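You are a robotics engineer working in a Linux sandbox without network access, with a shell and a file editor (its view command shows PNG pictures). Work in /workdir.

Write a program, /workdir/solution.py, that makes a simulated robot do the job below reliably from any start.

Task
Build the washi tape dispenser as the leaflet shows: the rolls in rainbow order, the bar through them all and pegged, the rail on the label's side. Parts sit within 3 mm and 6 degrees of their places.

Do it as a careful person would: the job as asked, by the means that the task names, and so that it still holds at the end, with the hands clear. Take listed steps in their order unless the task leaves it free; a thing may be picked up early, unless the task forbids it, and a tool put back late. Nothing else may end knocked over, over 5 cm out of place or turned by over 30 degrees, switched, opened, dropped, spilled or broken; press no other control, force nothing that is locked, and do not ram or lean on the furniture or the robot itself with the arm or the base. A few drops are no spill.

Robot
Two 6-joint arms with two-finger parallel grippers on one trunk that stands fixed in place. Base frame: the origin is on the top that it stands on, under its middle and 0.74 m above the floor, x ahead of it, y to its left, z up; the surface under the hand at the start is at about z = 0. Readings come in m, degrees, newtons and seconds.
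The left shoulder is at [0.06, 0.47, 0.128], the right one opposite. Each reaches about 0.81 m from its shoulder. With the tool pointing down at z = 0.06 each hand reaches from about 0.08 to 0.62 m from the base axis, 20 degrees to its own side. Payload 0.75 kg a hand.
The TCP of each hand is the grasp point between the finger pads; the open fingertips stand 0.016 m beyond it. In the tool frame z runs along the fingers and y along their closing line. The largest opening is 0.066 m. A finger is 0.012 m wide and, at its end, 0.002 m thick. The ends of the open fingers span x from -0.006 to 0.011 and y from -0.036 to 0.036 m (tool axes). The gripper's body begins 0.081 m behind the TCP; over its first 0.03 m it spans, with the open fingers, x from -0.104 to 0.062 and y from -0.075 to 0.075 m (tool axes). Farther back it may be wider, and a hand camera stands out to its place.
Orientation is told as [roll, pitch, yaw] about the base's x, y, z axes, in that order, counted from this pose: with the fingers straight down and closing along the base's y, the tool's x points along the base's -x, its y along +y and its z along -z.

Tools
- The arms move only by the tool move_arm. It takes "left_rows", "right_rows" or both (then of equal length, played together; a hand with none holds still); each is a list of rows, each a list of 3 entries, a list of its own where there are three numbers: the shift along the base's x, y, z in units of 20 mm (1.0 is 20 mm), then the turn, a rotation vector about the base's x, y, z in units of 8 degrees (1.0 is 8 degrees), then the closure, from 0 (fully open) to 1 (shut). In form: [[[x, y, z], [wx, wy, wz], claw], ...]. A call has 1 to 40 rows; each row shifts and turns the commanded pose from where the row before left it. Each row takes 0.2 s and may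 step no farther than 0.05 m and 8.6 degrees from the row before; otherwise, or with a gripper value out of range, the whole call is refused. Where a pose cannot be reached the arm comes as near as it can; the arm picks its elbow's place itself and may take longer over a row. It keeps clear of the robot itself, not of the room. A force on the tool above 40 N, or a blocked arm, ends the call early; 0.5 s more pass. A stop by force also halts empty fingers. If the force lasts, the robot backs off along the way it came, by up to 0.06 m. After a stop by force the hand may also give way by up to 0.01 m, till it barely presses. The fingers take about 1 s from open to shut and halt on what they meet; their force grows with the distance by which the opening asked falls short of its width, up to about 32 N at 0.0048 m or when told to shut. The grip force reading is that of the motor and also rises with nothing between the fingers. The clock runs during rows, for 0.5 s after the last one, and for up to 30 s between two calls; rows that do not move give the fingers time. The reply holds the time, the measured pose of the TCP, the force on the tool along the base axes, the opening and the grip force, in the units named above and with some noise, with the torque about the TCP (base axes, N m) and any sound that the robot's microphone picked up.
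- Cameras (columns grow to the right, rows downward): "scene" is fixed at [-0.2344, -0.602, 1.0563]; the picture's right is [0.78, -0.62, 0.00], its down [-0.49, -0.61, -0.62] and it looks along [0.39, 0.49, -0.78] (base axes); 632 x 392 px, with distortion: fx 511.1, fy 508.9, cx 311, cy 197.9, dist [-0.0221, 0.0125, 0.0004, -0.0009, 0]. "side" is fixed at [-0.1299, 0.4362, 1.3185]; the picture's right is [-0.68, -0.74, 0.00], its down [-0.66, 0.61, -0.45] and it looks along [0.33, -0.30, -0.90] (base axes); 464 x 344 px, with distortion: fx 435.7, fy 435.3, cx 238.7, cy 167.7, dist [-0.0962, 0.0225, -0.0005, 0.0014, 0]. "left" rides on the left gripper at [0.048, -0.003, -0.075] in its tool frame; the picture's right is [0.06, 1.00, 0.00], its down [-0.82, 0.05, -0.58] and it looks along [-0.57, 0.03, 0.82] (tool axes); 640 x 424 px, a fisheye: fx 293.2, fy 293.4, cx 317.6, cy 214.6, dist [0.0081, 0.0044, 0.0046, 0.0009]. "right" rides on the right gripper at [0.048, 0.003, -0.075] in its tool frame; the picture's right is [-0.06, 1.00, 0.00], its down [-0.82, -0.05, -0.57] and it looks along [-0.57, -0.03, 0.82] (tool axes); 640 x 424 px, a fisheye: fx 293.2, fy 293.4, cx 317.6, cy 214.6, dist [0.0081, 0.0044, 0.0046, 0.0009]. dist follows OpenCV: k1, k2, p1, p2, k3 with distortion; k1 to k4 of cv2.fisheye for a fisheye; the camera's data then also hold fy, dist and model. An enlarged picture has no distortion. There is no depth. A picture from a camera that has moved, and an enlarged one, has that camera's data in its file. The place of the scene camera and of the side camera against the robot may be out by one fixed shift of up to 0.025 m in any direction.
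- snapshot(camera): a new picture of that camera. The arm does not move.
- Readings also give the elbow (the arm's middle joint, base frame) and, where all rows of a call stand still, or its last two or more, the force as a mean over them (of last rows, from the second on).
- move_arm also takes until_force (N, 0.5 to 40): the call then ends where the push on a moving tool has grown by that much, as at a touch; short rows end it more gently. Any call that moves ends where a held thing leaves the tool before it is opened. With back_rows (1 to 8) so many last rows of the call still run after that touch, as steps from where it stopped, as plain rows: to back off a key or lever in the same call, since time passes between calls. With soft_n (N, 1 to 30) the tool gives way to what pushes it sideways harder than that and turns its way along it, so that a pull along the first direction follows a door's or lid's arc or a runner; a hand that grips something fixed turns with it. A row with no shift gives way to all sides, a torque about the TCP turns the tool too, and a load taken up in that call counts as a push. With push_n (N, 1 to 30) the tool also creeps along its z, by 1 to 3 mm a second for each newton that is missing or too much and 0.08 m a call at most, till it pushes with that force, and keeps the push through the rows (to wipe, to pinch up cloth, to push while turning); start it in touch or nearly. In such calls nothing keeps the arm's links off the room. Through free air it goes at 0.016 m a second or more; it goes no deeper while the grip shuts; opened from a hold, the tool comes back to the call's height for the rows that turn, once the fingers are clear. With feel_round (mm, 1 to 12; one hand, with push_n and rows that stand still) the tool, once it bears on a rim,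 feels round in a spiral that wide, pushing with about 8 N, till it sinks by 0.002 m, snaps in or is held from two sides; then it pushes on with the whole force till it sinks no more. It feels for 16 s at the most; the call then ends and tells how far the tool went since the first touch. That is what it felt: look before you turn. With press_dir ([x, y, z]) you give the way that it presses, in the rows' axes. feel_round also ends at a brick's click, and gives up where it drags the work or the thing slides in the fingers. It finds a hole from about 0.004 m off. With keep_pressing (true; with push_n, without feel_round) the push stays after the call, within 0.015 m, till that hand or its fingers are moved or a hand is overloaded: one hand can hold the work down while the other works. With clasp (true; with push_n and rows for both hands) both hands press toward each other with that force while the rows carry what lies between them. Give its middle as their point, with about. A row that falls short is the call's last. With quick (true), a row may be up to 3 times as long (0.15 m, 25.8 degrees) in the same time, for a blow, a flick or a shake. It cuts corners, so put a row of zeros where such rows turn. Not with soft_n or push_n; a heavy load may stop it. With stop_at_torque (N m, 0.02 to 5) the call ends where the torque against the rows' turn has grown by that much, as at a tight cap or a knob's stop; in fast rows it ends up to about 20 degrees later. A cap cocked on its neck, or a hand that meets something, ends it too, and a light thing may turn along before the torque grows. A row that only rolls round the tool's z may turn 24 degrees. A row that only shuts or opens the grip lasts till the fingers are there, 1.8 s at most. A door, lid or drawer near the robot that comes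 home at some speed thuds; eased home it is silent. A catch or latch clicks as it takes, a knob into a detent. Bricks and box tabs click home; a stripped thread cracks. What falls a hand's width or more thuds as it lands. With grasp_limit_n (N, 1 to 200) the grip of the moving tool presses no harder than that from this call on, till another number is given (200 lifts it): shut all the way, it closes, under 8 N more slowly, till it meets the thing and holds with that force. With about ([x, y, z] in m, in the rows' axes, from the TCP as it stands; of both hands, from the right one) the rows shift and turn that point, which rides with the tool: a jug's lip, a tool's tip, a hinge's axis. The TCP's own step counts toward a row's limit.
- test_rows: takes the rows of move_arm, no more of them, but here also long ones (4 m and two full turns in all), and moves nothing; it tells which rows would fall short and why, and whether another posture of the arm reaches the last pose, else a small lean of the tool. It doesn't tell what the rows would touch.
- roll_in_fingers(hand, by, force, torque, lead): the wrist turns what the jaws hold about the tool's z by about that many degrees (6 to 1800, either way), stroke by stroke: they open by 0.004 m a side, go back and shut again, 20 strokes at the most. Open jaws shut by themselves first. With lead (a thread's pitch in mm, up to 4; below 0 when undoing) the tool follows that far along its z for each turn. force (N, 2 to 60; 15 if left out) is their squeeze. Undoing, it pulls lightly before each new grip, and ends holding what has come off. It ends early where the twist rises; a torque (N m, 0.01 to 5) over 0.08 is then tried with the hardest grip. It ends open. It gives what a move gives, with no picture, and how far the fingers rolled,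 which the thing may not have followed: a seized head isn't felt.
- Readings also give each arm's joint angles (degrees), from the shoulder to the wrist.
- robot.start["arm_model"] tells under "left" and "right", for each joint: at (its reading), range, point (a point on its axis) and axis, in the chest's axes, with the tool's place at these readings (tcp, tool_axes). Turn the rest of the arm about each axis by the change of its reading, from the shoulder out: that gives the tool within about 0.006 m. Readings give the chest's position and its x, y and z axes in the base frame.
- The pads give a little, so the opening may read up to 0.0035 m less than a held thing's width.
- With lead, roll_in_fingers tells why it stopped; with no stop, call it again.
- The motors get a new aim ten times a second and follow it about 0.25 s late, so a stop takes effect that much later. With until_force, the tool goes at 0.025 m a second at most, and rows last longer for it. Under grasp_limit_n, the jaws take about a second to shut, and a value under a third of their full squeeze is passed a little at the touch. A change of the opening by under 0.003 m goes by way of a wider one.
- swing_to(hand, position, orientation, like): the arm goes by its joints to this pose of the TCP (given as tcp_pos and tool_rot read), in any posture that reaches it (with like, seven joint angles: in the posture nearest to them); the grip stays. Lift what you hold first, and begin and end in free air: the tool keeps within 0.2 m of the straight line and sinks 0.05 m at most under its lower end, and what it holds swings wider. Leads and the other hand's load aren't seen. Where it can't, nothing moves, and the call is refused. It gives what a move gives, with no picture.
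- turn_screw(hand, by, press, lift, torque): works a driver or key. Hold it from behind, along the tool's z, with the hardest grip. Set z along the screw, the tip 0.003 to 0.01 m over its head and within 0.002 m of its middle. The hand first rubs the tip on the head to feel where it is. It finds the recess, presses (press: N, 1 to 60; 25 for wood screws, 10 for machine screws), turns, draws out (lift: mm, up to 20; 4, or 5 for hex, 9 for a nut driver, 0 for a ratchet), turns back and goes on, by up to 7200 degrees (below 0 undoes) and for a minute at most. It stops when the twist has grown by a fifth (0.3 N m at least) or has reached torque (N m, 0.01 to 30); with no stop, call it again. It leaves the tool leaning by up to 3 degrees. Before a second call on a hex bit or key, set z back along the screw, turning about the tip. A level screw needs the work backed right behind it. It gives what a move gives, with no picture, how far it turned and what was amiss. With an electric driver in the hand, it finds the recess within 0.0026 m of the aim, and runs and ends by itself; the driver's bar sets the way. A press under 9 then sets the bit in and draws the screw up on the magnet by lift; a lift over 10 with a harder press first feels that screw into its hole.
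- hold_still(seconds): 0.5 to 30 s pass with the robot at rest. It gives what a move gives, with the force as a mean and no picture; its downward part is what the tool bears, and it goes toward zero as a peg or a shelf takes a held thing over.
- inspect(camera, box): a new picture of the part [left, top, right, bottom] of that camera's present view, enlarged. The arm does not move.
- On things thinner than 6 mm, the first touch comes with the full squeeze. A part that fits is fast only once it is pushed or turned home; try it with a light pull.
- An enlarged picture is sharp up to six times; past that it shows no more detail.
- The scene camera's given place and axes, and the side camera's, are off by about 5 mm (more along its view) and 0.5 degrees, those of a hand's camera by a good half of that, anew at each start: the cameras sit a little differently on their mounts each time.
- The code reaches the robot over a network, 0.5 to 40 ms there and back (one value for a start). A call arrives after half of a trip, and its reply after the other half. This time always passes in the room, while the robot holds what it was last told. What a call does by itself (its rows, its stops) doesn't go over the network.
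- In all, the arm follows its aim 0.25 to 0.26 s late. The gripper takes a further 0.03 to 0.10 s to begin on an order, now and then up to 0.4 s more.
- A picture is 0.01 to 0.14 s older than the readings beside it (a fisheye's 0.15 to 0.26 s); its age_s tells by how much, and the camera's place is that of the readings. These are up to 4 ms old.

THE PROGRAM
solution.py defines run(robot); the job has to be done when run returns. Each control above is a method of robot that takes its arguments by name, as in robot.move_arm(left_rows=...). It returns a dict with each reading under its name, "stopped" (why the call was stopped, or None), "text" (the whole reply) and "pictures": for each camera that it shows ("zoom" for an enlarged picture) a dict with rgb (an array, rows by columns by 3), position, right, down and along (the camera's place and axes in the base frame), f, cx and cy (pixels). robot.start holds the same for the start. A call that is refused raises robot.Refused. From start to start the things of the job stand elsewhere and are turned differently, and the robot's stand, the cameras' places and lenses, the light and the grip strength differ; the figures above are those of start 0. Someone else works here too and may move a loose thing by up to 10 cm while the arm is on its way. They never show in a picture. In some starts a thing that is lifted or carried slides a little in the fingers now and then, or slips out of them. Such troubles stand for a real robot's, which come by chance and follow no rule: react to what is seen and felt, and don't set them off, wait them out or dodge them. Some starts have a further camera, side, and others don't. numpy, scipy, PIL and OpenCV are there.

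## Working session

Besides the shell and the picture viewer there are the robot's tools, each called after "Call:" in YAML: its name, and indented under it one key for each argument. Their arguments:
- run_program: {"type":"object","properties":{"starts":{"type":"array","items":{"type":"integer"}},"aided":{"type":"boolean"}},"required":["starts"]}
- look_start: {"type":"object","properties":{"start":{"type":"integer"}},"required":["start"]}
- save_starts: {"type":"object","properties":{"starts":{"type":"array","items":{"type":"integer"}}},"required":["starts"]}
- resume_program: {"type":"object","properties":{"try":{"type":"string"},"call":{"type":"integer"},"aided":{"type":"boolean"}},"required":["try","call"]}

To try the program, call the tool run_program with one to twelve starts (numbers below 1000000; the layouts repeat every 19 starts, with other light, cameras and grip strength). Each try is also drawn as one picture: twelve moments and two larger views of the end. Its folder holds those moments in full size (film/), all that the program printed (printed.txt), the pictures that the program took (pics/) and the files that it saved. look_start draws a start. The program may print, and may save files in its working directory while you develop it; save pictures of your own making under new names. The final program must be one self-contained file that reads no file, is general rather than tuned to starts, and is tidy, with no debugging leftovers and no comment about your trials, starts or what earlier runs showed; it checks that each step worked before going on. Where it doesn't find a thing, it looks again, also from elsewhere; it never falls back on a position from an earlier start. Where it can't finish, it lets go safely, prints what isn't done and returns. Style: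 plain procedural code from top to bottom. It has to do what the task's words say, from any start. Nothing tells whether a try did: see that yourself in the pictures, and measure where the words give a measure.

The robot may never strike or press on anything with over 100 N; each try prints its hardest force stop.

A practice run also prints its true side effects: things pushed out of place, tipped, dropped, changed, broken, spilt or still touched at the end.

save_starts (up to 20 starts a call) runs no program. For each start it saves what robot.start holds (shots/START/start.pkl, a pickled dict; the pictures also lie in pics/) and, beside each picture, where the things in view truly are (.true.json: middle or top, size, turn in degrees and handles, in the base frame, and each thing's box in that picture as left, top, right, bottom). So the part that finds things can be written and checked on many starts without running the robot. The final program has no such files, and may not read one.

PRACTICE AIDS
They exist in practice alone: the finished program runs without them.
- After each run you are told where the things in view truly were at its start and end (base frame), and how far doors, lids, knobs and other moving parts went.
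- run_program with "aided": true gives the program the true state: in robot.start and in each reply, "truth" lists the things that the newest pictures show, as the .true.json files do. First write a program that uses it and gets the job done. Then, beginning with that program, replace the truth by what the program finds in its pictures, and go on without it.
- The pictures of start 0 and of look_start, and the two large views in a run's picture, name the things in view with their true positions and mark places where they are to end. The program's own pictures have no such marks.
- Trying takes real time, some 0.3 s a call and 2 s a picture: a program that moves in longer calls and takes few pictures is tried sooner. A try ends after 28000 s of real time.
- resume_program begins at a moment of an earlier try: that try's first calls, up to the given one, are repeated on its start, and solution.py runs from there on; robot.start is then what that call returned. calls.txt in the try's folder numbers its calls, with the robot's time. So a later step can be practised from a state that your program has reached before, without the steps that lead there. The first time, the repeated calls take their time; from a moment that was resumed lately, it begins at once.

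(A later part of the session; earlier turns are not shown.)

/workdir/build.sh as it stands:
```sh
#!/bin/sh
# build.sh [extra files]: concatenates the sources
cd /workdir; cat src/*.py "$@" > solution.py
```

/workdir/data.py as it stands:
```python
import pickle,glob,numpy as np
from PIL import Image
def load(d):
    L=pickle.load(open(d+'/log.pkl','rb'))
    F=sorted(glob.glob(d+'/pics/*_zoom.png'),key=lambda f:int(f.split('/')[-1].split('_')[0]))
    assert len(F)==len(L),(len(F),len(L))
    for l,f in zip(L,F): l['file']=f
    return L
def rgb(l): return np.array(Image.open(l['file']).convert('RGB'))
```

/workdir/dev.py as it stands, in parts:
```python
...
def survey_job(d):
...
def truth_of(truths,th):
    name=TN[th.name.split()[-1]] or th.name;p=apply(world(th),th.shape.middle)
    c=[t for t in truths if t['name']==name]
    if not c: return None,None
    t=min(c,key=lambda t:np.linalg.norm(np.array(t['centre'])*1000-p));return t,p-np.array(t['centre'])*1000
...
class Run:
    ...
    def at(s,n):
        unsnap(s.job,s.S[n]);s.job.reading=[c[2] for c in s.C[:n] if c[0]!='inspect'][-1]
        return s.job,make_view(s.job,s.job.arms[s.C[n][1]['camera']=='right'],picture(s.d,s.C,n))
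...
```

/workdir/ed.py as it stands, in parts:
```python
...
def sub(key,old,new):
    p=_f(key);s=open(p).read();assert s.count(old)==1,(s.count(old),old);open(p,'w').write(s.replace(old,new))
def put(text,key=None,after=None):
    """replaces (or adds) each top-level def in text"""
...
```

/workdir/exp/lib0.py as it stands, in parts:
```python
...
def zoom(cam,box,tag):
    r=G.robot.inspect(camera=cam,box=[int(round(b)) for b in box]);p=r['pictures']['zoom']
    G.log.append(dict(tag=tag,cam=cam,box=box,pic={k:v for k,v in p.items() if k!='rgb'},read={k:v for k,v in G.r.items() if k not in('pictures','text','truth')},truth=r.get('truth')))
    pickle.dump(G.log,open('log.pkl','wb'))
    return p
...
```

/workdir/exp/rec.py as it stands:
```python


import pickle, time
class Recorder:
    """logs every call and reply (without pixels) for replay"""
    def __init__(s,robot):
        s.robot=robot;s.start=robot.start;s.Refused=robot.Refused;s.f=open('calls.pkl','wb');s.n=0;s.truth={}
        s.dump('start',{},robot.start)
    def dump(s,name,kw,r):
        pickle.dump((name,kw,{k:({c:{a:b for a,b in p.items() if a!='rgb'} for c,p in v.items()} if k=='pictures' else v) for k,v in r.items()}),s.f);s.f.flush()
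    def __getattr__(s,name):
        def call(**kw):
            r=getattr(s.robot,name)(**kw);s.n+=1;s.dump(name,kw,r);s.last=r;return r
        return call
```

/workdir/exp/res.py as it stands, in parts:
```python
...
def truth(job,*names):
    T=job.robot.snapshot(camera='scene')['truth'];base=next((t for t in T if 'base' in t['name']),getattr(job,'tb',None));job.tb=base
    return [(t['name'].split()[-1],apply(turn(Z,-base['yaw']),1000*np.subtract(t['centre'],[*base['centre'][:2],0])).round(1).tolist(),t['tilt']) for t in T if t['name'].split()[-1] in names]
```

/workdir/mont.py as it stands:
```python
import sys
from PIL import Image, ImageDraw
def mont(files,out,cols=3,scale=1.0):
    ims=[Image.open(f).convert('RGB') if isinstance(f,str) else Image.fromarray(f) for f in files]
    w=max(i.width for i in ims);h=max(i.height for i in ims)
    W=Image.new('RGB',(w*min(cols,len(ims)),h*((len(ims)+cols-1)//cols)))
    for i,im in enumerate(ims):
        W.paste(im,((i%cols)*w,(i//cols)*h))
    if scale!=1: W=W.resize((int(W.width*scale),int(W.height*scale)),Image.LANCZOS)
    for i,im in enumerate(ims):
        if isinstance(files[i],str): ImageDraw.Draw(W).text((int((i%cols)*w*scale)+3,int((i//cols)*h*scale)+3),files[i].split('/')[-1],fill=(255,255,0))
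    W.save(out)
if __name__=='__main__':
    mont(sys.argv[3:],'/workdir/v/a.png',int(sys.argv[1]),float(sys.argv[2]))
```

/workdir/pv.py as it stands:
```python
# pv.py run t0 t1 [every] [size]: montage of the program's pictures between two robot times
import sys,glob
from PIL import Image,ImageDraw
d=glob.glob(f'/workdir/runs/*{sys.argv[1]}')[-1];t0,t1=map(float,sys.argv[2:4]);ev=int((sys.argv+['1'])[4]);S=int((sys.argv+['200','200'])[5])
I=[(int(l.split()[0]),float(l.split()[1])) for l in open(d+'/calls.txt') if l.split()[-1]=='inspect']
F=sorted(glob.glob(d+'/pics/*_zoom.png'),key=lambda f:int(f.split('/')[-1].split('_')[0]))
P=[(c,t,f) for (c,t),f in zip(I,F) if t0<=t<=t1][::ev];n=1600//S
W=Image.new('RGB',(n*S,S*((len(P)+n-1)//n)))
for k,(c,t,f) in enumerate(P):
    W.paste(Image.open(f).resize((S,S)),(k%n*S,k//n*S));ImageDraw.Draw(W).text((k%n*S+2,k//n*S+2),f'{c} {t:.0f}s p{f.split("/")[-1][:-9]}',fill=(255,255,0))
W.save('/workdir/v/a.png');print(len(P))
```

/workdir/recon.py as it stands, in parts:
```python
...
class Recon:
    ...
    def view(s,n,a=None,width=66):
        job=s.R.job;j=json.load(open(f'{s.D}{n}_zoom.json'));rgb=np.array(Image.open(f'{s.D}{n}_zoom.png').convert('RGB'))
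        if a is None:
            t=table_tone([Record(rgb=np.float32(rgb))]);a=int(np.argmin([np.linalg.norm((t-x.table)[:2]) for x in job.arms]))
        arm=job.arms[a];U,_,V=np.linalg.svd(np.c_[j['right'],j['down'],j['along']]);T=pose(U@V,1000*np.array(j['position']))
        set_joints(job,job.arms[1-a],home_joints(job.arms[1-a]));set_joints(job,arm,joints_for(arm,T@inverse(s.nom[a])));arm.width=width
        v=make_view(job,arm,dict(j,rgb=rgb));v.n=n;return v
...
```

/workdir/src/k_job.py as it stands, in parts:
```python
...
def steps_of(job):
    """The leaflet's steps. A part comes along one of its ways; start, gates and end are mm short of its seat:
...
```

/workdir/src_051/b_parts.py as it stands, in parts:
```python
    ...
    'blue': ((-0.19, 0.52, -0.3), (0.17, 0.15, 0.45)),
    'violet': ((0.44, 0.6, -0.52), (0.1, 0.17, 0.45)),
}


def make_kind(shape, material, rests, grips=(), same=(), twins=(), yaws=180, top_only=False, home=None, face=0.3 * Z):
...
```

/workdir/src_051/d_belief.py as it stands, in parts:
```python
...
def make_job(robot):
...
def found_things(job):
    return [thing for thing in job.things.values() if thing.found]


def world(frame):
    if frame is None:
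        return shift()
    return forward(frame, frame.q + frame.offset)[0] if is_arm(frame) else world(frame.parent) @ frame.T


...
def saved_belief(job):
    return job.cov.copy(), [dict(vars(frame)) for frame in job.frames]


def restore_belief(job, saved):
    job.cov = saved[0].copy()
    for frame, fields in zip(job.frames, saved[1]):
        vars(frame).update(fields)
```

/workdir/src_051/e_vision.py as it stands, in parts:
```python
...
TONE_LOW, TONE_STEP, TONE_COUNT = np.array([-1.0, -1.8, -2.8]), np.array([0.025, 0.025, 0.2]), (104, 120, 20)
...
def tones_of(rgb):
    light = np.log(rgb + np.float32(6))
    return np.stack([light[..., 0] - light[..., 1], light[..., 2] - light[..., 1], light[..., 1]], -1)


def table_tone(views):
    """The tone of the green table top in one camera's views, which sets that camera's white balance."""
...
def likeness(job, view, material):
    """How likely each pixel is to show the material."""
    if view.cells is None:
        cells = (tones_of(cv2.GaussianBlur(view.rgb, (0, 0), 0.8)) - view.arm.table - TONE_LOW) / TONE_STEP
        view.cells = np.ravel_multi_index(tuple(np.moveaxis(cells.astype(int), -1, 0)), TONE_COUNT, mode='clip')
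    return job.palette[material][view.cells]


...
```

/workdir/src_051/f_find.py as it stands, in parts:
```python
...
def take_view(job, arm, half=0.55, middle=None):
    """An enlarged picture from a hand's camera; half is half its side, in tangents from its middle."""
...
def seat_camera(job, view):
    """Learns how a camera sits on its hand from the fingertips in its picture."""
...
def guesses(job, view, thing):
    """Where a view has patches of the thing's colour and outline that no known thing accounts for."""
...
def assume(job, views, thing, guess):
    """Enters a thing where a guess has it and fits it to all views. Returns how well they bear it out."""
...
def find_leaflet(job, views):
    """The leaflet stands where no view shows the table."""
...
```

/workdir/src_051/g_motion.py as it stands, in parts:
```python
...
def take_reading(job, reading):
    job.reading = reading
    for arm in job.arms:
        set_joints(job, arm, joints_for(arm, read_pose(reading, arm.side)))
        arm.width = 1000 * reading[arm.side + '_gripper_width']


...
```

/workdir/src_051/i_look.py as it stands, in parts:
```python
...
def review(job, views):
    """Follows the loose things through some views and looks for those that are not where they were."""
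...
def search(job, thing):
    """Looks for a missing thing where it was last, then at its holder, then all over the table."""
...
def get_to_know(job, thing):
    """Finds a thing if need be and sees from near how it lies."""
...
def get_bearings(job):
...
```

View /workdir/v/b.png

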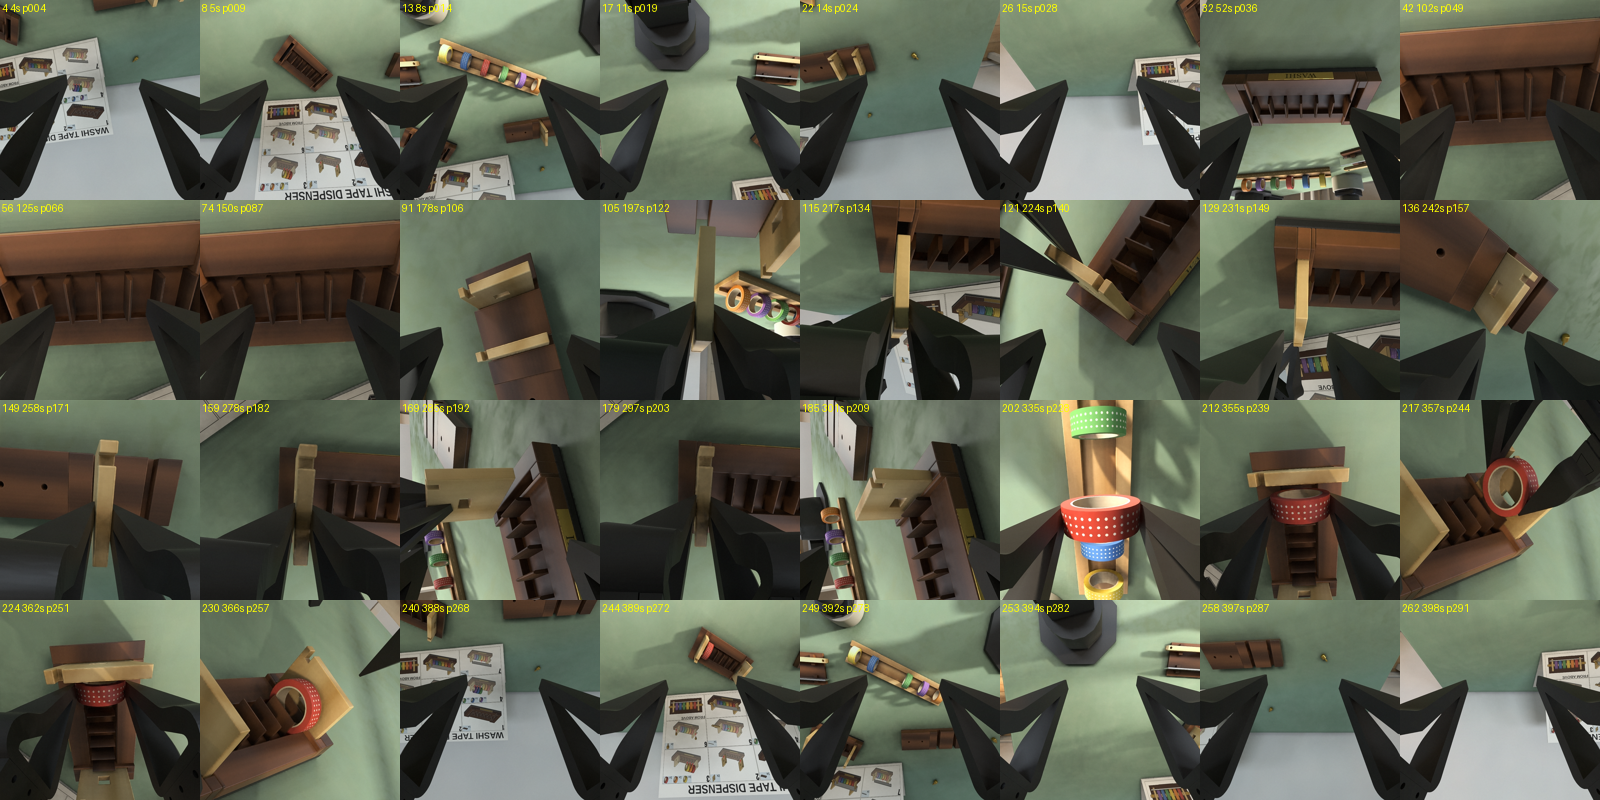

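```bash
cd /workdir && cat src/e_vision.py | cut -c1-160; python3 ed.py review survey get_bearings go_and_see; ./py pv.py 051_start361 370 386 1 530
```

```text
# ---------------------------------------------------------------- pictures and colours

TONE_LOW, TONE_STEP, TONE_COUNT = np.array([-1.0, -1.8, -2.8]), np.array([0.025, 0.025, 0.2]), (104, 120, 20)


def make_palette():
    """For each material, a table of how likely each tone is to be of it."""
    tones = TONE_LOW + TONE_STEP * (np.indices(TONE_COUNT).reshape(3, -1).T + 0.5)
    density = {name: (1 + np.sum(((tones - mean) / deviation) ** 2, 1) / 8) ** -5.5 / np.prod(deviation)
               for name, (mean, deviation) in MATERIALS.items()}
    total = sum(density.values()) + 0.3
    alike = {'brass': density['yellow'] + 0.8 * density['orange'], 'yellow': density['brass'],
             'orange': 0.8 * density['brass']}
    return {name: (density[name] / (total - alike.get(name, 0))).astype(np.float32) for name in density}


def tones_of(rgb):
    light = np.log(rgb + np.float32(6))
    return np.stack([light[..., 0] - light[..., 1], light[..., 2] - light[..., 1], light[..., 1]], -1)


def table_tone(views):
    """The tone of the green table top in one camera's views, which sets that camera's white balance."""
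    tones = np.vstack([tones_of(view.rgb[::6, ::6]).reshape(-1, 3) for view in views])
    tones = tones[(tones[:, 2] > 4) & (tones[:, 0] + tones[:, 1] < -0.2) & (tones[:, 0] < 0.05)]
    middle = np.median(tones, 0)
    for reach in (0.12, 0.08, 0.05):
        middle = np.median(tones[np.linalg.norm(tones[:, :2] - middle[:2], axis=1) < reach], 0)
    return middle


def make_view(job, arm, picture):
    return Record(arm=arm, rgb=cv2.GaussianBlur(np.float32(picture['rgb']), (0, 0), 0.7), f=picture['f'],
                  centre=np.array([picture['cx'], picture['cy']]), joints=[each.q for each in job.arms],
                  eye=world(arm.camera)[:3, 3], cells=None)


def likeness(job, view, material):
    """How likely each pixel is to show the material."""
    if view.cells is None:
        cells = (tones_of(cv2.GaussianBlur(view.rgb, (0, 0), 0.8)) - view.arm.table - TONE_LOW) / TONE_STEP
        view.cells = np.ravel_multi_index(tuple(np.moveaxis(cells.astype(int), -1, 0)), TONE_COUNT, mode='clip')
    return job.palette[material][view.cells]


def project(view, points):
    return view.centre + view.f * points[..., :2] / np.maximum(points[..., 2:], 1)


def in_frame(view, points, border=0):
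    pixels, last = project(view, points), np.array(view.rgb.shape[1::-1]) - 1
    return (points[..., 2] > 10) & np.all((pixels > border) & (pixels < last - border), -1)


def sample(image, pixels):
    pixels = np.float32(pixels)
    return cv2.remap(image, pixels[..., 0], pixels[..., 1], cv2.INTER_LINEAR, borderMode=cv2.BORDER_REPLICATE)


def blockers_of(job, view, thing):
    """All that may hide a thing, as (shape, pose in the camera, margin)."""
    to_camera = inverse(world(view.arm.camera))
    blockers = [(each.shape, to_camera @ world(each), 0.5) for each in found_things(job) if each is not thing]
    blockers += [(shape, to_camera @ T, 8) for shape, T in job.fixtures.values()]
    for arm in job.arms:
        tool, margin = to_camera @ world(arm.tool), 0.5 if arm is view.arm else 1.3 if arm.held is thing else 2.5
        blockers += [(shape, T, margin) for shape, T in fingers_at(tool, arm.width)]
        if arm is not view.arm:
            blockers.append((PALM, tool, 4))
    return blockers


def unblocked(points, blockers):
    """Which points, given in the camera's frame, it can see."""
    free = np.ones(len(points), bool)
    rays = unit(points)
    for shape, T, margin in blockers:
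        middle = apply(T, shape.middle)
        near = free & (middle @ middle - np.maximum(rays @ middle, 0) ** 2 < (shape.radius + margin) ** 2)
        if near.any():
            back = inverse(T)
            free[near] = ~hidden_by(shape, back[:3, 3], apply(back, points[near]), margin)
    return free


# ---------------------------------------------------------------- fitting a shape's edges to a picture

SWELL = 0.2


def visible_edges(view, thing, T, blockers):
    """The edge points that show at the pose T in the camera: their pixels, outward normals and how a step of
    the pose moves them. Of some things only the top counts, as their sides lie in shade or mirror what is near."""
    rows, eye = thing.shape.edges, inverse(T)[:3, 3]
    fronts = [np.sum((eye - rows[:, :3]) * rows[:, k:k + 3], 1) > 0 for k in (6, 9)]
    if thing.top_only:
        up = (world(view.arm.camera) @ T)[2, :3]
        fronts = [front & (rows[:, k:k + 3] @ up > 0.6) for front, k in zip(fronts, (6, 9))]
    outline = fronts[0] != fronts[1]
    points = apply(T, rows[:, :3])
    shown = (outline | fronts[0] & (np.sum(rows[:, 6:9] * rows[:, 9:12], 1) < 0.6)) & in_frame(view, points, 4)
    shown[shown] = ~hidden_by(thing.shape, eye, rows[shown, :3])
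    shown[shown] = unblocked(points[shown], blockers)
    rows, points = rows[shown], points[shown]
    pixels = project(view, points)
    along = unit(project(view, points + 0.1 * rows[:, 3:6] @ T[:3, :3].T) - pixels)
    normals = np.c_[along[:, 1], -along[:, 0]]
    front, back = (np.where(fronts[k][shown, None], rows[:, 6:9], rows[:, 9:12]) for k in (0, 1))
    outward = unit(back - front * np.sum(front * back, 1, keepdims=True))
    normals[np.sum((project(view, points + 0.1 * outward @ T[:3, :3].T) - pixels) * normals, 1) < 0] *= -1
    scale = view.f / points[:, 2]
    slope = scale[:, None] * np.c_[normals, -np.sum(normals * points[:, :2], 1) / points[:, 2]] @ T[:3, :3]
    length = rows[:, 12] * np.linalg.norm(np.cross(rows[:, 3:6], unit(eye - rows[:, :3])), axis=1)
    return Record(pixels=pixels, normals=normals, along=along, outline=outline[shown], scale=scale, length=length,
                  J=np.c_[slope, np.cross(rows[:, :3], slope)])


def edge_matches(view, edges, reach, like):
    """For each edge point the best four steps in the picture along its normal: their offsets and weights."""
    offsets = np.arange(-reach - 3, reach + 4.0)
    pixels = edges.pixels[:, None] + edges.normals[:, None] * offsets[:, None]
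    profile = np.sqrt(sum(sample(view.rgb, pixels + k * edges.along[:, None]) for k in (-1.5, 0, 1.5)) / 3 + 10)
    change = profile[:, 2:] - profile[:, :-2]
    grey = change.mean(2)
    steep = np.sqrt(grey ** 2 + 3 * np.sum((change - grey[..., None]) ** 2, 2))
    before, here, after = steep[:, 1:-3], steep[:, 2:-2], steep[:, 3:-1]
    at = offsets[3:-3] + np.clip(0.5 * (before - after) / np.minimum(before - 2 * here + after, -1e-6), -0.5, 0.5)
    own = sample(like, pixels)
    inside, outside = own[:, :-6], own[:, 6:]
    weight = ((here >= before) & (here > after)) * np.clip((here - 0.1) / 0.4, 0, 1)
    weight *= np.where(edges.outline[:, None], (0.1 + 0.9 * inside) * (1 - 0.65 * outside),
                       0.3 * np.minimum(inside, outside))
    best = np.argsort(-weight, 1)[:, :4]
    return np.take_along_axis(at, best, 1), np.take_along_axis(weight, best, 1)


def best_start(edges, at, weight, cov, blur):
    """Of many steps drawn from the prior, the one that puts most edge points near a match."""
    draws = np.random.default_rng(0).normal(size=(1500, 6)) * np.linspace(0, 1.7, 1500)[:, None] ** 0.5
    steps = draws @ np.linalg.cholesky(cov).T
    some = slice(None, None, len(at) // 120 + 1)
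    miss = np.float32(at[some] - (steps @ edges.J[some].T)[..., None]) / np.float32(blur)
    votes = (np.float32(weight[some]) / (1 + miss ** 2)).max(2) @ edges.length[some] / edges.length[some].sum()
    return steps[np.argmax(votes - 0.002 * np.sum(draws ** 2, 1))]


def fit_edges(job, view, thing, prior, cov, blockers, farthest=80):
    """Fits a thing's pose in the camera to the picture, from coarse to fine. None if too little of it shows.
    Blur and rounded edges swell or shrink an outline, so that is fitted too, lest it be taken for distance."""
    like, T = likeness(job, view, thing.material), prior
    cov = cov + spread(0.02, 0.02)
    firmness, reach = block_diag(np.linalg.inv(cov), SWELL ** -2), None
    for stage in range(6):
        edges = visible_edges(view, thing, T, blockers)
        if edges.length[edges.outline].sum() < 12:
            return None
        widest = 3 * np.sqrt(np.sum(edges.J @ cov * edges.J, 1).max())
        reach = int(np.clip(widest, 5, farthest)) if stage == 0 else max(reach // 3, 3)
        at, weight = edge_matches(view, edges, reach, like)
        noise, J = np.hypot(0.5, 0.12 * edges.scale), np.c_[edges.J, edges.outline * edges.scale]
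        gone, step = np.r_[step_of(inverse(prior) @ T), 0], np.zeros(7)
        if stage == 0 and reach > 6:
            step[:6] = best_start(edges, at, weight, cov, reach / 8)
        for blur in np.geomspace(reach / 4, reach / 12, 6):
            sigma = np.hypot(noise, blur)[:, None]
            miss = at - (J @ step)[:, None]
            share = weight * np.exp(-0.5 * (miss / sigma) ** 2)
            share /= share.sum(1, keepdims=True) + 0.06
            trust = share * (edges.length / 4)[:, None] / np.minimum(sigma, 3) ** 2
            information = (J.T * trust.sum(1)) @ J
            pull = J.T @ np.sum(trust * miss, 1) + information @ (gone + step)
            step = np.linalg.solve(information + firmness, pull) - gone
        T = prior @ nudge((gone + step)[:6])
        if reach == 3:
            break
    rim, met = edges.length * edges.outline, share.sum(1)
    inside, outside = sample(like, edges.pixels[:, None] + edges.normals[:, None] * np.array([[-2.5], [3]])).T
    free = np.c_[np.eye(6), -information[:6, 6] / (information[6, 6] + (SWELL * edges.scale.mean()) ** -2)]
    free *= min(1, edges.scale.mean() / 3) ** 2
    return Record(T=T, information=free @ information[:, :6], pull=free @ pull, length=rim.sum(),
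                  strain=(gone + step)[:6] @ firmness[:6, :6] @ (gone + step)[:6], support=rim @ met / rim.sum(),
                  colour=rim @ inside / rim.sum(), contrast=rim @ (inside - outside) / rim.sum(),
                  evidence=edges.length @ (met - 0.5) + rim @ (inside - 0.5))
def review(job, views):
    """Follows the loose things through some views and looks for those that are not where they were."""
    for thing in sorted(found_things(job), key=lambda thing: -thing.shape.radius):
        fits = tracks(job, views, thing) if thing.parent is None else []
        if fits and not any(map(is_good, fits)):
            miss_thing(job, thing)
    for thing in 2 * list(job.things.values()):
        if not thing.found:
            find(job, views, thing)
    take_reading(job, job.reading)

def survey(job):
    """Views of the whole table from both hands."""
    views = []
    for y, x, to in SURVEY:
        tools = [tool_looking(arm, (x, s * y, 335), (to, s * y, 0), X) for arm, s in zip(job.arms, (1, -1))]
        follow(job, *((arm, joint_line(arm, arm.q, joints_to(arm, T))) for arm, T in zip(job.arms, tools)))
        views += [take_view(job, arm, 0.9) for arm in job.arms]
    follow(job, *((arm, joint_line(arm, arm.q, home_joints(arm))) for arm in job.arms))
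    return views

def get_bearings(job):
    for arm in job.arms:
        reset_aim(job, arm)
    views = survey(job)
    for arm in job.arms:
        arm.table = table_tone([view for view in views if view.arm is arm])
        seat_camera(job, take_view(job, arm, 0.45, (0, -0.2)))
    find_leaflet(job, views)
    review(job, views)
    find_leaflet(job, views)
    for thing in found_things(job):
        thing.known = thing.shape is ROLL and abs(world(thing)[2, 2]) < 0.1

def go_and_see(job, points, sides, distance, reach, earlier=()):
    """Takes a free hand's camera to where it sees the points anew. Returns that view in a list, or no view."""
    point = viewpoint(job, free_arms(job), points, sides, distance, [view.eye for view in earlier])
    if point is None:
        return []
    travel(job, point.arm, point.q)
    return views_of(job, [point.arm], points.mean(0), reach)

2
```

View /workdir/v/a.png

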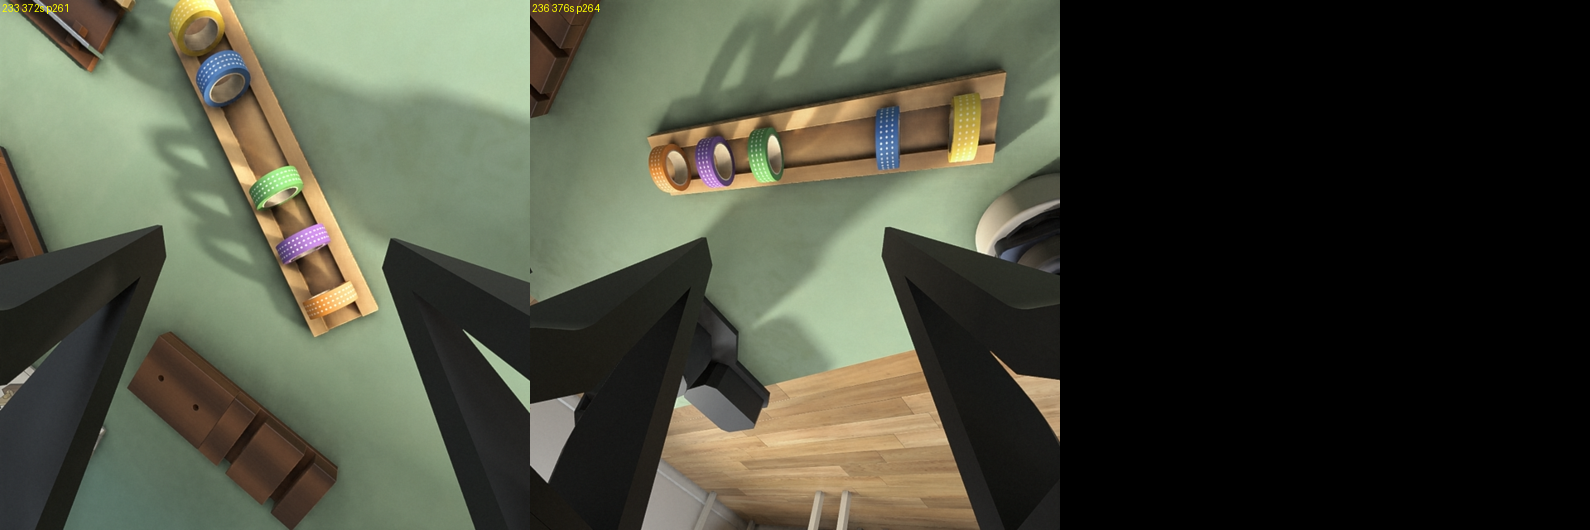

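```bash
cd /workdir && cat exp/f4.py exp/s1.py | head -50; ls -d runs/*/ | sed 's/runs\///; s/_start/ /; s/\///' | awk '{a[$1]=a[$1]" "$2} END{for(k in a) print k":"a[k]}' | sort | tail -28; ls *.py | tr '\n' ' '
```

```text
from lib0 import *
import sys
np.set_printoptions(precision=1,suppress=True,linewidth=200,sign=' ',floatmode='fixed')
log=pickle.load(open(sys.argv[1]+'/log.pkl','rb'))
for h in SIGN:
  for k in range(16):
    L=[l for l in log if l[0]==k and l[2]==h];W=rz(SIGN[h]*L[0][5][0]);E=np.array([l[3][:3]@W for l in L])
    print(h[0],int(L[0][7]),'rad',E[:,0],'tan',E[:,1],'z',E[:,2])


def run(robot):
    job=make_job(Recorder(robot))
    spots=[(140,300,520),(140,290,370),(140,200,230),(140,130,90),(410,200,110),(410,220,240),(410,290,370),(410,300,520)]
    for k,(y,x,to) in enumerate(spots):
        moves=[]
        for arm in job.arms:
            s=np.sign(arm.shoulder[1])
            q=joints_to(arm,tool_looking(arm,(x,s*y,335),(to,s*y,0),X));print(round(joint_room(q)),end=' ')
            moves.append((arm,joint_line(arm,arm.q,q)))
        follow(job,*moves)
        for arm in job.arms: take_view(job,arm,0.9)
    follow(job,*((a,joint_line(a,a.q,home_joints(a))) for a in job.arms))
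    for w in (66,36,8):
        for arm in job.arms: set_fingers(job,arm,w);take_view(job,arm,0.45,(0,-0.2));take_view(job,arm,0.9)
024: 57 58 59 60 61 62 63 66 67 69 73 74
025: 64 65 68 70 71 72 75 78 79 88 92 93
026: 68
027: 68
028: 68
029: 68
030: 68
031: 107 111 112 76 77 80 81 82 83 85 86 87
032: 190 191 192 193 194 195 196 198 203 204 205 208
033: 205
034: 205
035: 208
036: 209 213 216 218 219 220 221 223 224 225 226 227
037: 218 225 244 263
038: 218
039: 218
040: 218
041: 218
042: 292 293 294 295 296 297 298 299 300 301 302 303
043: 304 305 306 307 308 309 310 313 315 316 320 339
044: 304 313
045: 304
046: 304
047: 342 343 344 345 346 347 348 349 350 351 352 358
048: 347
049: 347
050: 347
051: 361 363 364 365 366 372 373 374 375 376 378 379
alltruth.py anom.py calib.py chk42.py data.py dev.py e1.py e2.py e3.py ed.py ends.py fin.py hist.py jfit.py jfit2.py jfit3.py jfit4.py jfit5.py jfit6.py jq.py lint.py mkres.py mont.py p.py plot.py pushes.py pv.py recon.py rel.py sm.py solution.py t1.py t2.py t3.py t4.py t5.py t6.py t7.py t_205.py t_208.py t_218.py t_225.py t_adj.py t_bar.py t_blue.py t_ch.py t_cmp.py t_down.py t_drag.py t_f2.py t_fd.py t_fing.py t_fing2.py t_g.py t_lab.py t_lp.py t_mv.py t_nw.py t_peg.py t_pegs.py t_pk.py t_plan.py t_pt.py t_pw.py t_rl.py t_rl2.py t_rr.py t_seat.py t_short.py t_str.py t_sur.py t_sw.py tr.py vw.py zm.py 
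```

```bash
cd /workdir && cat > exp/so.py <<'E'


def run(robot):
    try:
        job=make_job(Recorder(robot));steps=steps_of(job)
        get_bearings(job);take_view(job,job.arms[0])
        print('missing',[t.name for t in job.things.values() if not t.found])
        for s in steps:
            if not s.part.found:
                try: search(job,s.part);get_to_know(job,s.part);print(s.part.name,world(s.part)[:3,3])
                except Setback as e: print(e)
    except Exception: print(traceback.format_exc()[-700:])
E
./build.sh exp/rec.py exp/dbg.py exp/so.py; cat t_sur.py
```

```text
from dev import *
for n in sys.argv[1:]:
    d=sorted(glob.glob(f'runs/*{n}'))[-1] if 'start' in n else f'runs/013_start{n}'
    job,V=survey_job(d);t0=time.time()
    for v in V[16:18] if V[17].arm is not V[16].arm else V[16:20:2]: take_reading(job,v.reading);seat_camera(job,v)
    S=V[:16];find_leaflet(job,S);review(job,S);E=[];o=[]
    for th in job.things.values():
        t,e=truth_of(job.truth.values(),th)
        if not th.found: o.append(th.name+' NOT FOUND')
        elif t: E.append((th,t,e))
    m=np.median([e for _,_,e in E],0)*[1,1,0]
    for th,t,e in E:
        a=np.arccos(abs(world(th)[2,2]))/DEG-min(t['tilt'],180-t['tilt'])
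        if np.abs((e-m)*[1,1,1.4]).max()>6 or abs(a)>5: o.append(f'{th.name} {(e-m).round()} {a:.0f}')
    print(n,m.round(),*o,round(time.time()-t0))
    ims=[]
    for v in S[:12]: recall(job,v);ims.append(draw_edges(job,v)[:420])
    mont(ims,'v/a.png',3,.8)
```

Call:
run_program:
  starts: [361]
  aided: true

```text
start 361: the program ran to its end; ended at 117 s after 96 calls; force stops 0; side effects: none; picture: runs/052_start361/film.png
truly, at the start (base frame, m): dispenser base middle [0.404, -0.126, 0.015], turned 51.0 degrees; dotted tape roll middle [0.163, 0.112, 0.029], turned 154.0 degrees; dotted tape roll middle [0.228, 0.248, 0.029], turned 154.0 degrees; dotted tape roll middle [0.119, 0.022, 0.029], turned 154.0 degrees; dotted tape roll middle [0.184, 0.157, 0.029], turned 154.0 degrees; dotted tape roll middle [0.141, 0.067, 0.029], turned 154.0 degrees; dotted tape roll middle [0.206, 0.203, 0.029], turned 154.0 degrees; end cheek middle [0.386, 0.324, 0.035], turned -87.0 degrees; lock peg middle [0.612, 0.285, 0.006], turned -123.0 degrees; end cheek middle [0.389, 0.269, 0.035], turned -87.0 degrees; lock peg middle [0.4, 0.477, 0.006], turned -46.0 degrees; spindle bar middle [0.128, -0.146, 0.018], turned -94.0 degrees; notched rail middle [0.179, -0.149, 0.016], turned -94.0 degrees; parts holder middle [0.39, 0.249, 0.011], turned -87.0 degrees; roll holder middle [0.173, 0.135, 0.007], turned -116.0 degrees; bar rest middle [0.153, -0.148, 0.007], turned -94.0 degrees
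truly, at the end (base frame, m): dispenser base middle [0.404, -0.126, 0.015], turned 51.0 degrees; dotted tape roll middle [0.163, 0.112, 0.029], turned 154.0 degrees; dotted tape roll middle [0.228, 0.248, 0.029], turned 154.0 degrees; dotted tape roll middle [0.119, 0.022, 0.029], turned 154.0 degrees; dotted tape roll middle [0.184, 0.157, 0.029], turned 154.0 degrees; dotted tape roll middle [0.141, 0.067, 0.029], turned 154.0 degrees; dotted tape roll middle [0.206, 0.203, 0.029], turned 154.0 degrees; end cheek middle [0.386, 0.324, 0.035], turned -87.0 degrees; lock peg middle [0.612, 0.285, 0.006], turned -123.0 degrees; end cheek middle [0.389, 0.269, 0.035], turned -87.0 degrees; lock peg middle [0.4, 0.477, 0.006], turned -46.0 degrees; spindle bar middle [0.128, -0.146, 0.018], turned -94.0 degrees; notched rail middle [0.179, -0.149, 0.016], turned -94.0 degrees; parts holder middle [0.39, 0.249, 0.011], turned -87.0 degrees; bar rest middle [0.153, -0.148, 0.007], turned -94.0 degrees; roll holder middle [0.173, 0.135, 0.007], turned -116.0 degrees
missing ['orange roll', 'bar']
the orange roll is not to be seen
the bar is not to be seen
```

```bash
cd /workdir && grep -n "search\|find" runs/052_start361/log.txt | sed -E 's/ +/ /g' | cut -c1-90 | tail -22; cat > t5.py <<'E'
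from dev import *
R=Run('052_start361');print(sorted(R.S))
E
./py t5.py
```

```text
16: 29 16 find -> first peg [612.5 289.6 6.5] z[-0.8 0.6 0. ] 
17: 29 16 find -> second peg [398.1 482.3 6.5] z[-0.7 -0.7 -0. ] 
18: 29 16 find -> orange roll NO 
19: 29 16 find -> bar NO 
20: 30 16 search orange roll
35: 36 56 find -> orange roll NO 
36: 36 56 find -> bar NO 
37: 36 56 find -> orange roll NO 
38: 36 56 find -> bar NO 
39: 63 80 find -> orange roll NO 
40: 63 80 find -> bar NO 
41: 63 80 find -> orange roll NO 
42: 63 80 find -> bar NO 
44: 63 80 search bar
59: 69 94 find -> orange roll NO 
60: 69 94 find -> bar NO 
61: 69 94 find -> orange roll NO 
62: 69 94 find -> bar NO 
63: 96 117 find -> orange roll NO 
64: 96 117 find -> bar NO 
65: 96 117 find -> orange roll NO 
66: 96 117 find -> bar NO 
[4, 5, 7, 8, 10, 11, 13, 14, 16, 17, 19, 20, 22, 23, 25, 26, 28, 29, 30, 33, 36, 40, 41, 43, 44, 46, 47, 49, 50, 52, 53, 55, 56, 58, 59, 61, 62, 66, 69, 73, 74, 76, 77, 79, 80, 82, 83, 85, 86, 88, 89, 91, 92, 94, 95]
```

```bash
cd /workdir && cat > t5.py <<'E'
from dev import *
R=Run('052_start361');ims=[];lk=[]
for n,name in ((33,'orange roll'),(36,'orange roll'),(66,'bar'),(69,'bar')):
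    job,v=R.at(n);th=job.things[name];print(n,v.arm.side,v.arm.table,table_tone([v]))
    ims.append(np.uint8(v.rgb[:420]));L=likeness(job,v,th.material);lk.append(np.uint8(np.dstack([L,likeness(job,v,'light wood' if name!='bar' else 'white'),likeness(job,v,'yellow' if name!='bar' else 'table')])*255)[:420])
    G=sorted(guesses(job,v,th),key=lambda g:-g.score)[:3]
    for g in G:
        b=saved_belief(job);e=assume(job,[v],th,g);print('  ',round(g.score,2),g.T[:3,3].round(),round(e));restore_belief(job,b)
mont(ims+lk,'v/a.png',4,.62)
E
./py t5.py
```

```text
33 left [-0.13 -0.2   4.9 ] [-0.12 -0.2   4.95]
   0.22 [233. 250.  29.] 0
   0.17 [251. 243.  26.] 0
   0.16 [219. 256.  26.] 0
36 right [-0.11 -0.21  5.01] [-0.11 -0.21  4.97]
   0.3 [223. 262.  26.] 0
   0.28 [232. 239.  29.] 0
   0.2 [226. 246.  26.] -18
66 left [-0.13 -0.2   4.9 ] [-0.12 -0.2   4.99]
   0.2 [ 126. -145.   18.] 0
   0.2 [ 126. -144.   18.] 0
   0.19 [ 117. -127.    4.] 0
69 right [-0.11 -0.21  5.01] [-0.11 -0.2   5.1 ]
```

View /workdir/v/a.png

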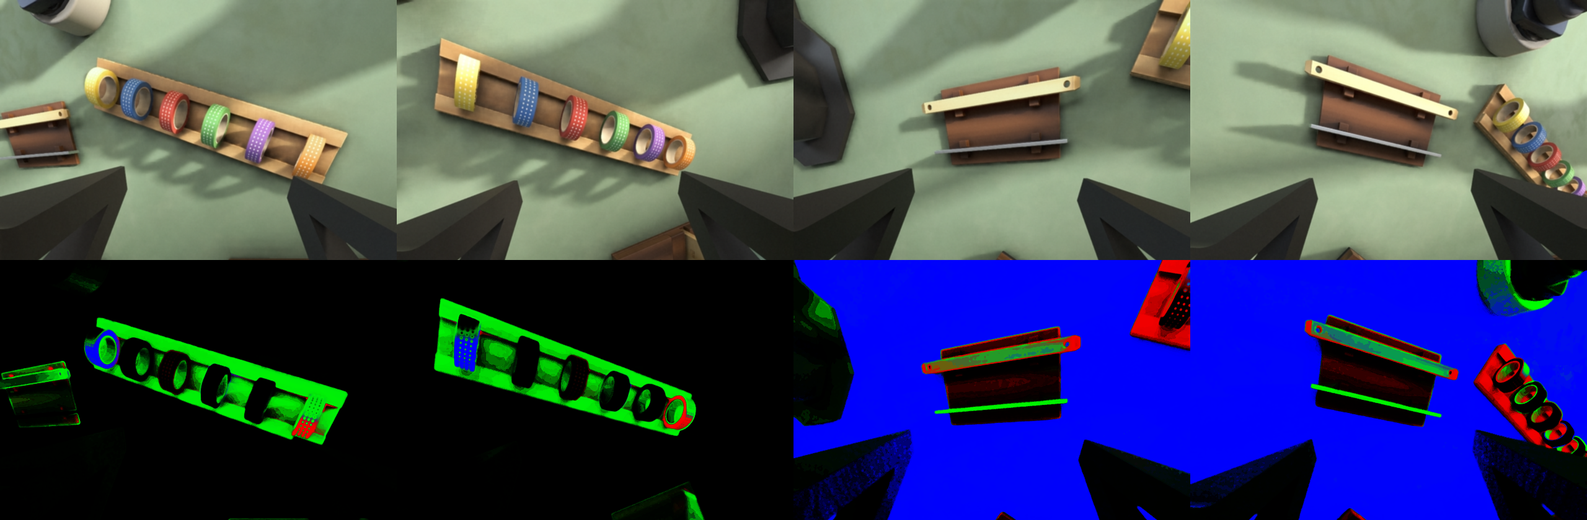

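```bash
cd /workdir && cat > t6.py <<'E'
from dev import *
R=Run('052_start361')
for n,pts in ((33,[(533,235),(528,250),(522,262),(520,275),(470,220),(400,245),(165,150)]),(36,[(115,110),(113,130),(112,160)]),(66,[(300,160),(380,147)]),(69,[(260,135),(340,160)])):
    job,v=R.at(n);print(n,v.rgb.max((0,1)),[np.median(v.rgb[y-3:y+4,x-3:x+4].reshape(-1,3),0).round().tolist() for x,y in pts])
import glob
H=np.zeros((3,256))
for f in glob.glob('runs/05[12]_start361/pics/*zoom.png')[::4]:
    a=np.array(Image.open(f).convert('RGB'))
    for c in range(3): H[c]+=np.bincount(a[...,c].ravel(),minlength=256)
print((H[0,160:].reshape(-1,4).sum(1)/1000).round());print((H[1,160:].reshape(-1,4).sum(1)/1000).round())
E
./py t6.py
```

```text
33 [254.26 254.99 252.67] [[75.0, 50.0, 28.0], [202.0, 156.0, 101.0], [191.0, 145.0, 92.0], [153.0, 110.0, 66.0], [93.0, 70.0, 49.0], [102.0, 77.0, 131.0], [130.0, 100.0, 72.0]]
36 [255.   255.   249.19] [[254.0, 254.0, 202.0], [253.0, 234.0, 122.0], [164.0, 150.0, 64.0]]
66 [247.7  254.47 217.78] [[239.0, 236.0, 183.0], [238.0, 238.0, 186.0]]
69 [255.   255.   247.07] [[255.0, 255.0, 196.0], [254.0, 254.0, 204.0]]
[665. 605. 574. 514. 418. 284. 207. 183. 160.  98.  89.  77.  46.  26.  22.  18.  14.  15.  11.   9.   8.   7.   6.  39.]
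[675. 736. 695. 701. 669. 583. 472. 321. 256. 223. 169. 112.  87.  54.  20.  10.   9.   6.   5.   4.   4.   4.   4.  20.]
```

```bash
cd /workdir && cat > t6.py <<'E'
from dev import *
R=Run('052_start361')
job,v=R.at(33)
for x,y in [(507,222),(505,230),(502,240),(499,250),(496,260),(493,272),(490,282),(470,200),(540,220)]:
    p=v.rgb[y-3:y+4,x-4:x+5].reshape(-1,3);c=p[np.argsort(p[:,2])[len(p)//3]];print(c.round(),tones_of(c)-v.arm.table)
ims=[np.uint8(v.rgb[190:310,440:560])]
job,v=R.at(36);ims.append(np.uint8(v.rgb[185:305,400:520]))
m=[np.uint8(np.dstack([i[...,0]>222,i[...,1]>222,i[...,0]>235])*255) for i in ims]
mont(ims+m,'v/a.png',4,3)
# how common is glare?
out=[]
for d in sorted(glob.glob('runs/0[345]*_start*')):
    fs=sorted(glob.glob(d+'/pics/0[012]*zoom.png'))[:16:1]
    if len(fs)<16 or d.split('start')[1] in [o[1] for o in out]: continue
    c=0
    for f in fs[4:8]:
        a=np.array(Image.open(f).convert('RGB'))[:400:2,::2].astype(int);c+=((a[...,0]>228)&(a[...,2]<0.85*a[...,0])).sum()
    out.append((c,d.split('start')[1]))
print(len(out),[(int(c),s) for c,s in sorted(out)[::-1][:24]])
E
./py t6.py
```

```text
[243. 215. 147.] [ 0.25 -0.17  0.5 ]
[242. 217. 152.] [ 0.23 -0.15  0.51]
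[242. 210. 141.] [ 0.27 -0.19  0.48]
[244. 196. 121.] [ 0.34 -0.26  0.41]
[237. 164.  83.] [ 0.48 -0.45  0.24]
[209. 131.  54.] [ 0.57 -0.63  0.02]
[123.  83.  46.] [ 0.5  -0.34 -0.41]
[230. 186. 126.] [ 0.33 -0.18  0.36]
[236. 195. 134.] [ 0.31 -0.16  0.4 ]
86 [(2835, '361'), (2674, '304'), (2093, '77'), (1396, '87'), (1105, '227'), (1068, '309'), (1042, '300'), (1017, '351'), (978, '343'), (972, '107'), (912, '348'), (704, '80'), (546, '364'), (545, '111'), (536, '208'), (343, '223'), (306, '347'), (305, '306'), (277, '308'), (243, '379'), (239, '342'), (211, '345'), (186, '221'), (177, '316')]
```

View /workdir/v/a.png

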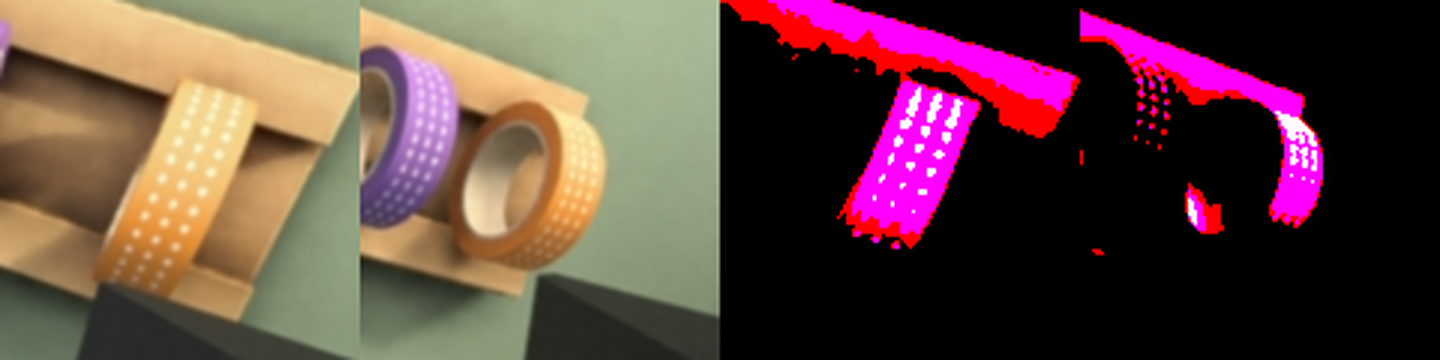

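```bash
cd /workdir && python3 - <<'E'
from ed import *
put('''
def likeness(job, view, material):
    """How likely each pixel is to show the material. Where glare cuts off the red, the warm ones look alike."""
    if view.cells is None:
        cells = (tones_of(cv2.GaussianBlur(view.rgb, (0, 0), 0.8)) - view.arm.table - TONE_LOW) / TONE_STEP
        view.cells = np.ravel_multi_index(tuple(np.moveaxis(cells.astype(int), -1, 0)), TONE_COUNT, mode='clip')
    like, (red, green, blue) = job.palette[material][view.cells], np.moveaxis(view.rgb, -1, 0)
    if material in GREEN_IN_GLARE:
        low, high = GREEN_IN_GLARE[material]
        like = np.maximum(like, np.float32(0.7) * ((red > 226) & (blue < 0.87 * red) & (low < green) & (green < high)))
    return like
''')
sub('b',"""    'violet': ((0.44, 0.6, -0.52), (0.1, 0.17, 0.45)),
}
""","""    'violet': ((0.44, 0.6, -0.52), (0.1, 0.17, 0.45)),
}
GREEN_IN_GLARE = {'orange': (150, 226), 'yellow': (222, 256), 'light wood': (205, 256)}
""")
E
./py t5.py; cat > t7.py <<'E'
from dev import *
import dev
G=dict(GREEN_IN_GLARE)
for d in sys.argv[1:]:
    d=sorted(glob.glob(f'runs/*{d}'))[-1]
    for mode in (0,1):
        dev.GREEN_IN_GLARE=G if mode else {}
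        job,V=survey_job(d)
        for v in V[16:18]: take_reading(job,v.reading);seat_camera(job,v)
        S=V[:16];find_leaflet(job,S);review(job,S);E=[];o=[]
        for th in job.things.values():
            t,e=truth_of(job.truth.values(),th)
            if not th.found: o.append(th.name+' NOT FOUND')
        P={t.name:world(t)[:3,3] for t in found_things(job)}
        if mode: o+=[f'{k} {P[k].round()} vs {P0[k].round()}' for k in P if k in P0 and np.linalg.norm(P[k]-P0[k])>3]
        P0=P;print(d[5:],mode,*o,flush=True)
E
(./py t7.py 052_start361 044_start304 031_start77 031_start87 > o0.txt 2>&1 & ./py t7.py 031_start107 031_start80 031_start111 035_start208 > o1.txt 2>&1; wait); cat o0.txt o1.txt
```

```text
33 left [-0.13 -0.2   4.9 ] [-0.12 -0.2   4.95]
   0.31 [204. 263.  29.] 23
   0.23 [95. 14. 26.] 0
   0.22 [95. 13. 26.] 0
36 right [-0.11 -0.21  5.01] [-0.11 -0.21  4.97]
   0.36 [224. 248.  29.] 79
   0.3 [225. 269.  26.] 0
   0.23 [225. 249.  26.] 15
66 left [-0.13 -0.2   4.9 ] [-0.12 -0.2   4.99]
   0.43 [ 126. -144.   18.] 149
   0.42 [ 123. -147.    6.] 34
   0.39 [ 125. -145.    4.] 35
69 right [-0.11 -0.21  5.01] [-0.11 -0.2   5.1 ]
   0.41 [ 126. -143.   18.] 142
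   0.41 [ 123. -139.    6.] 21
   0.37 [ 125. -136.    4.] 48
052_start361 0 orange roll NOT FOUND bar NOT FOUND
052_start361 1
044_start304 0
044_start304 1
031_start77 0
031_start77 1
031_start87 0
031_start87 1
031_start107 0
031_start107 1
031_start80 0
031_start80 1
031_start111 0
031_start111 1
035_start208 0
035_start208 1
```

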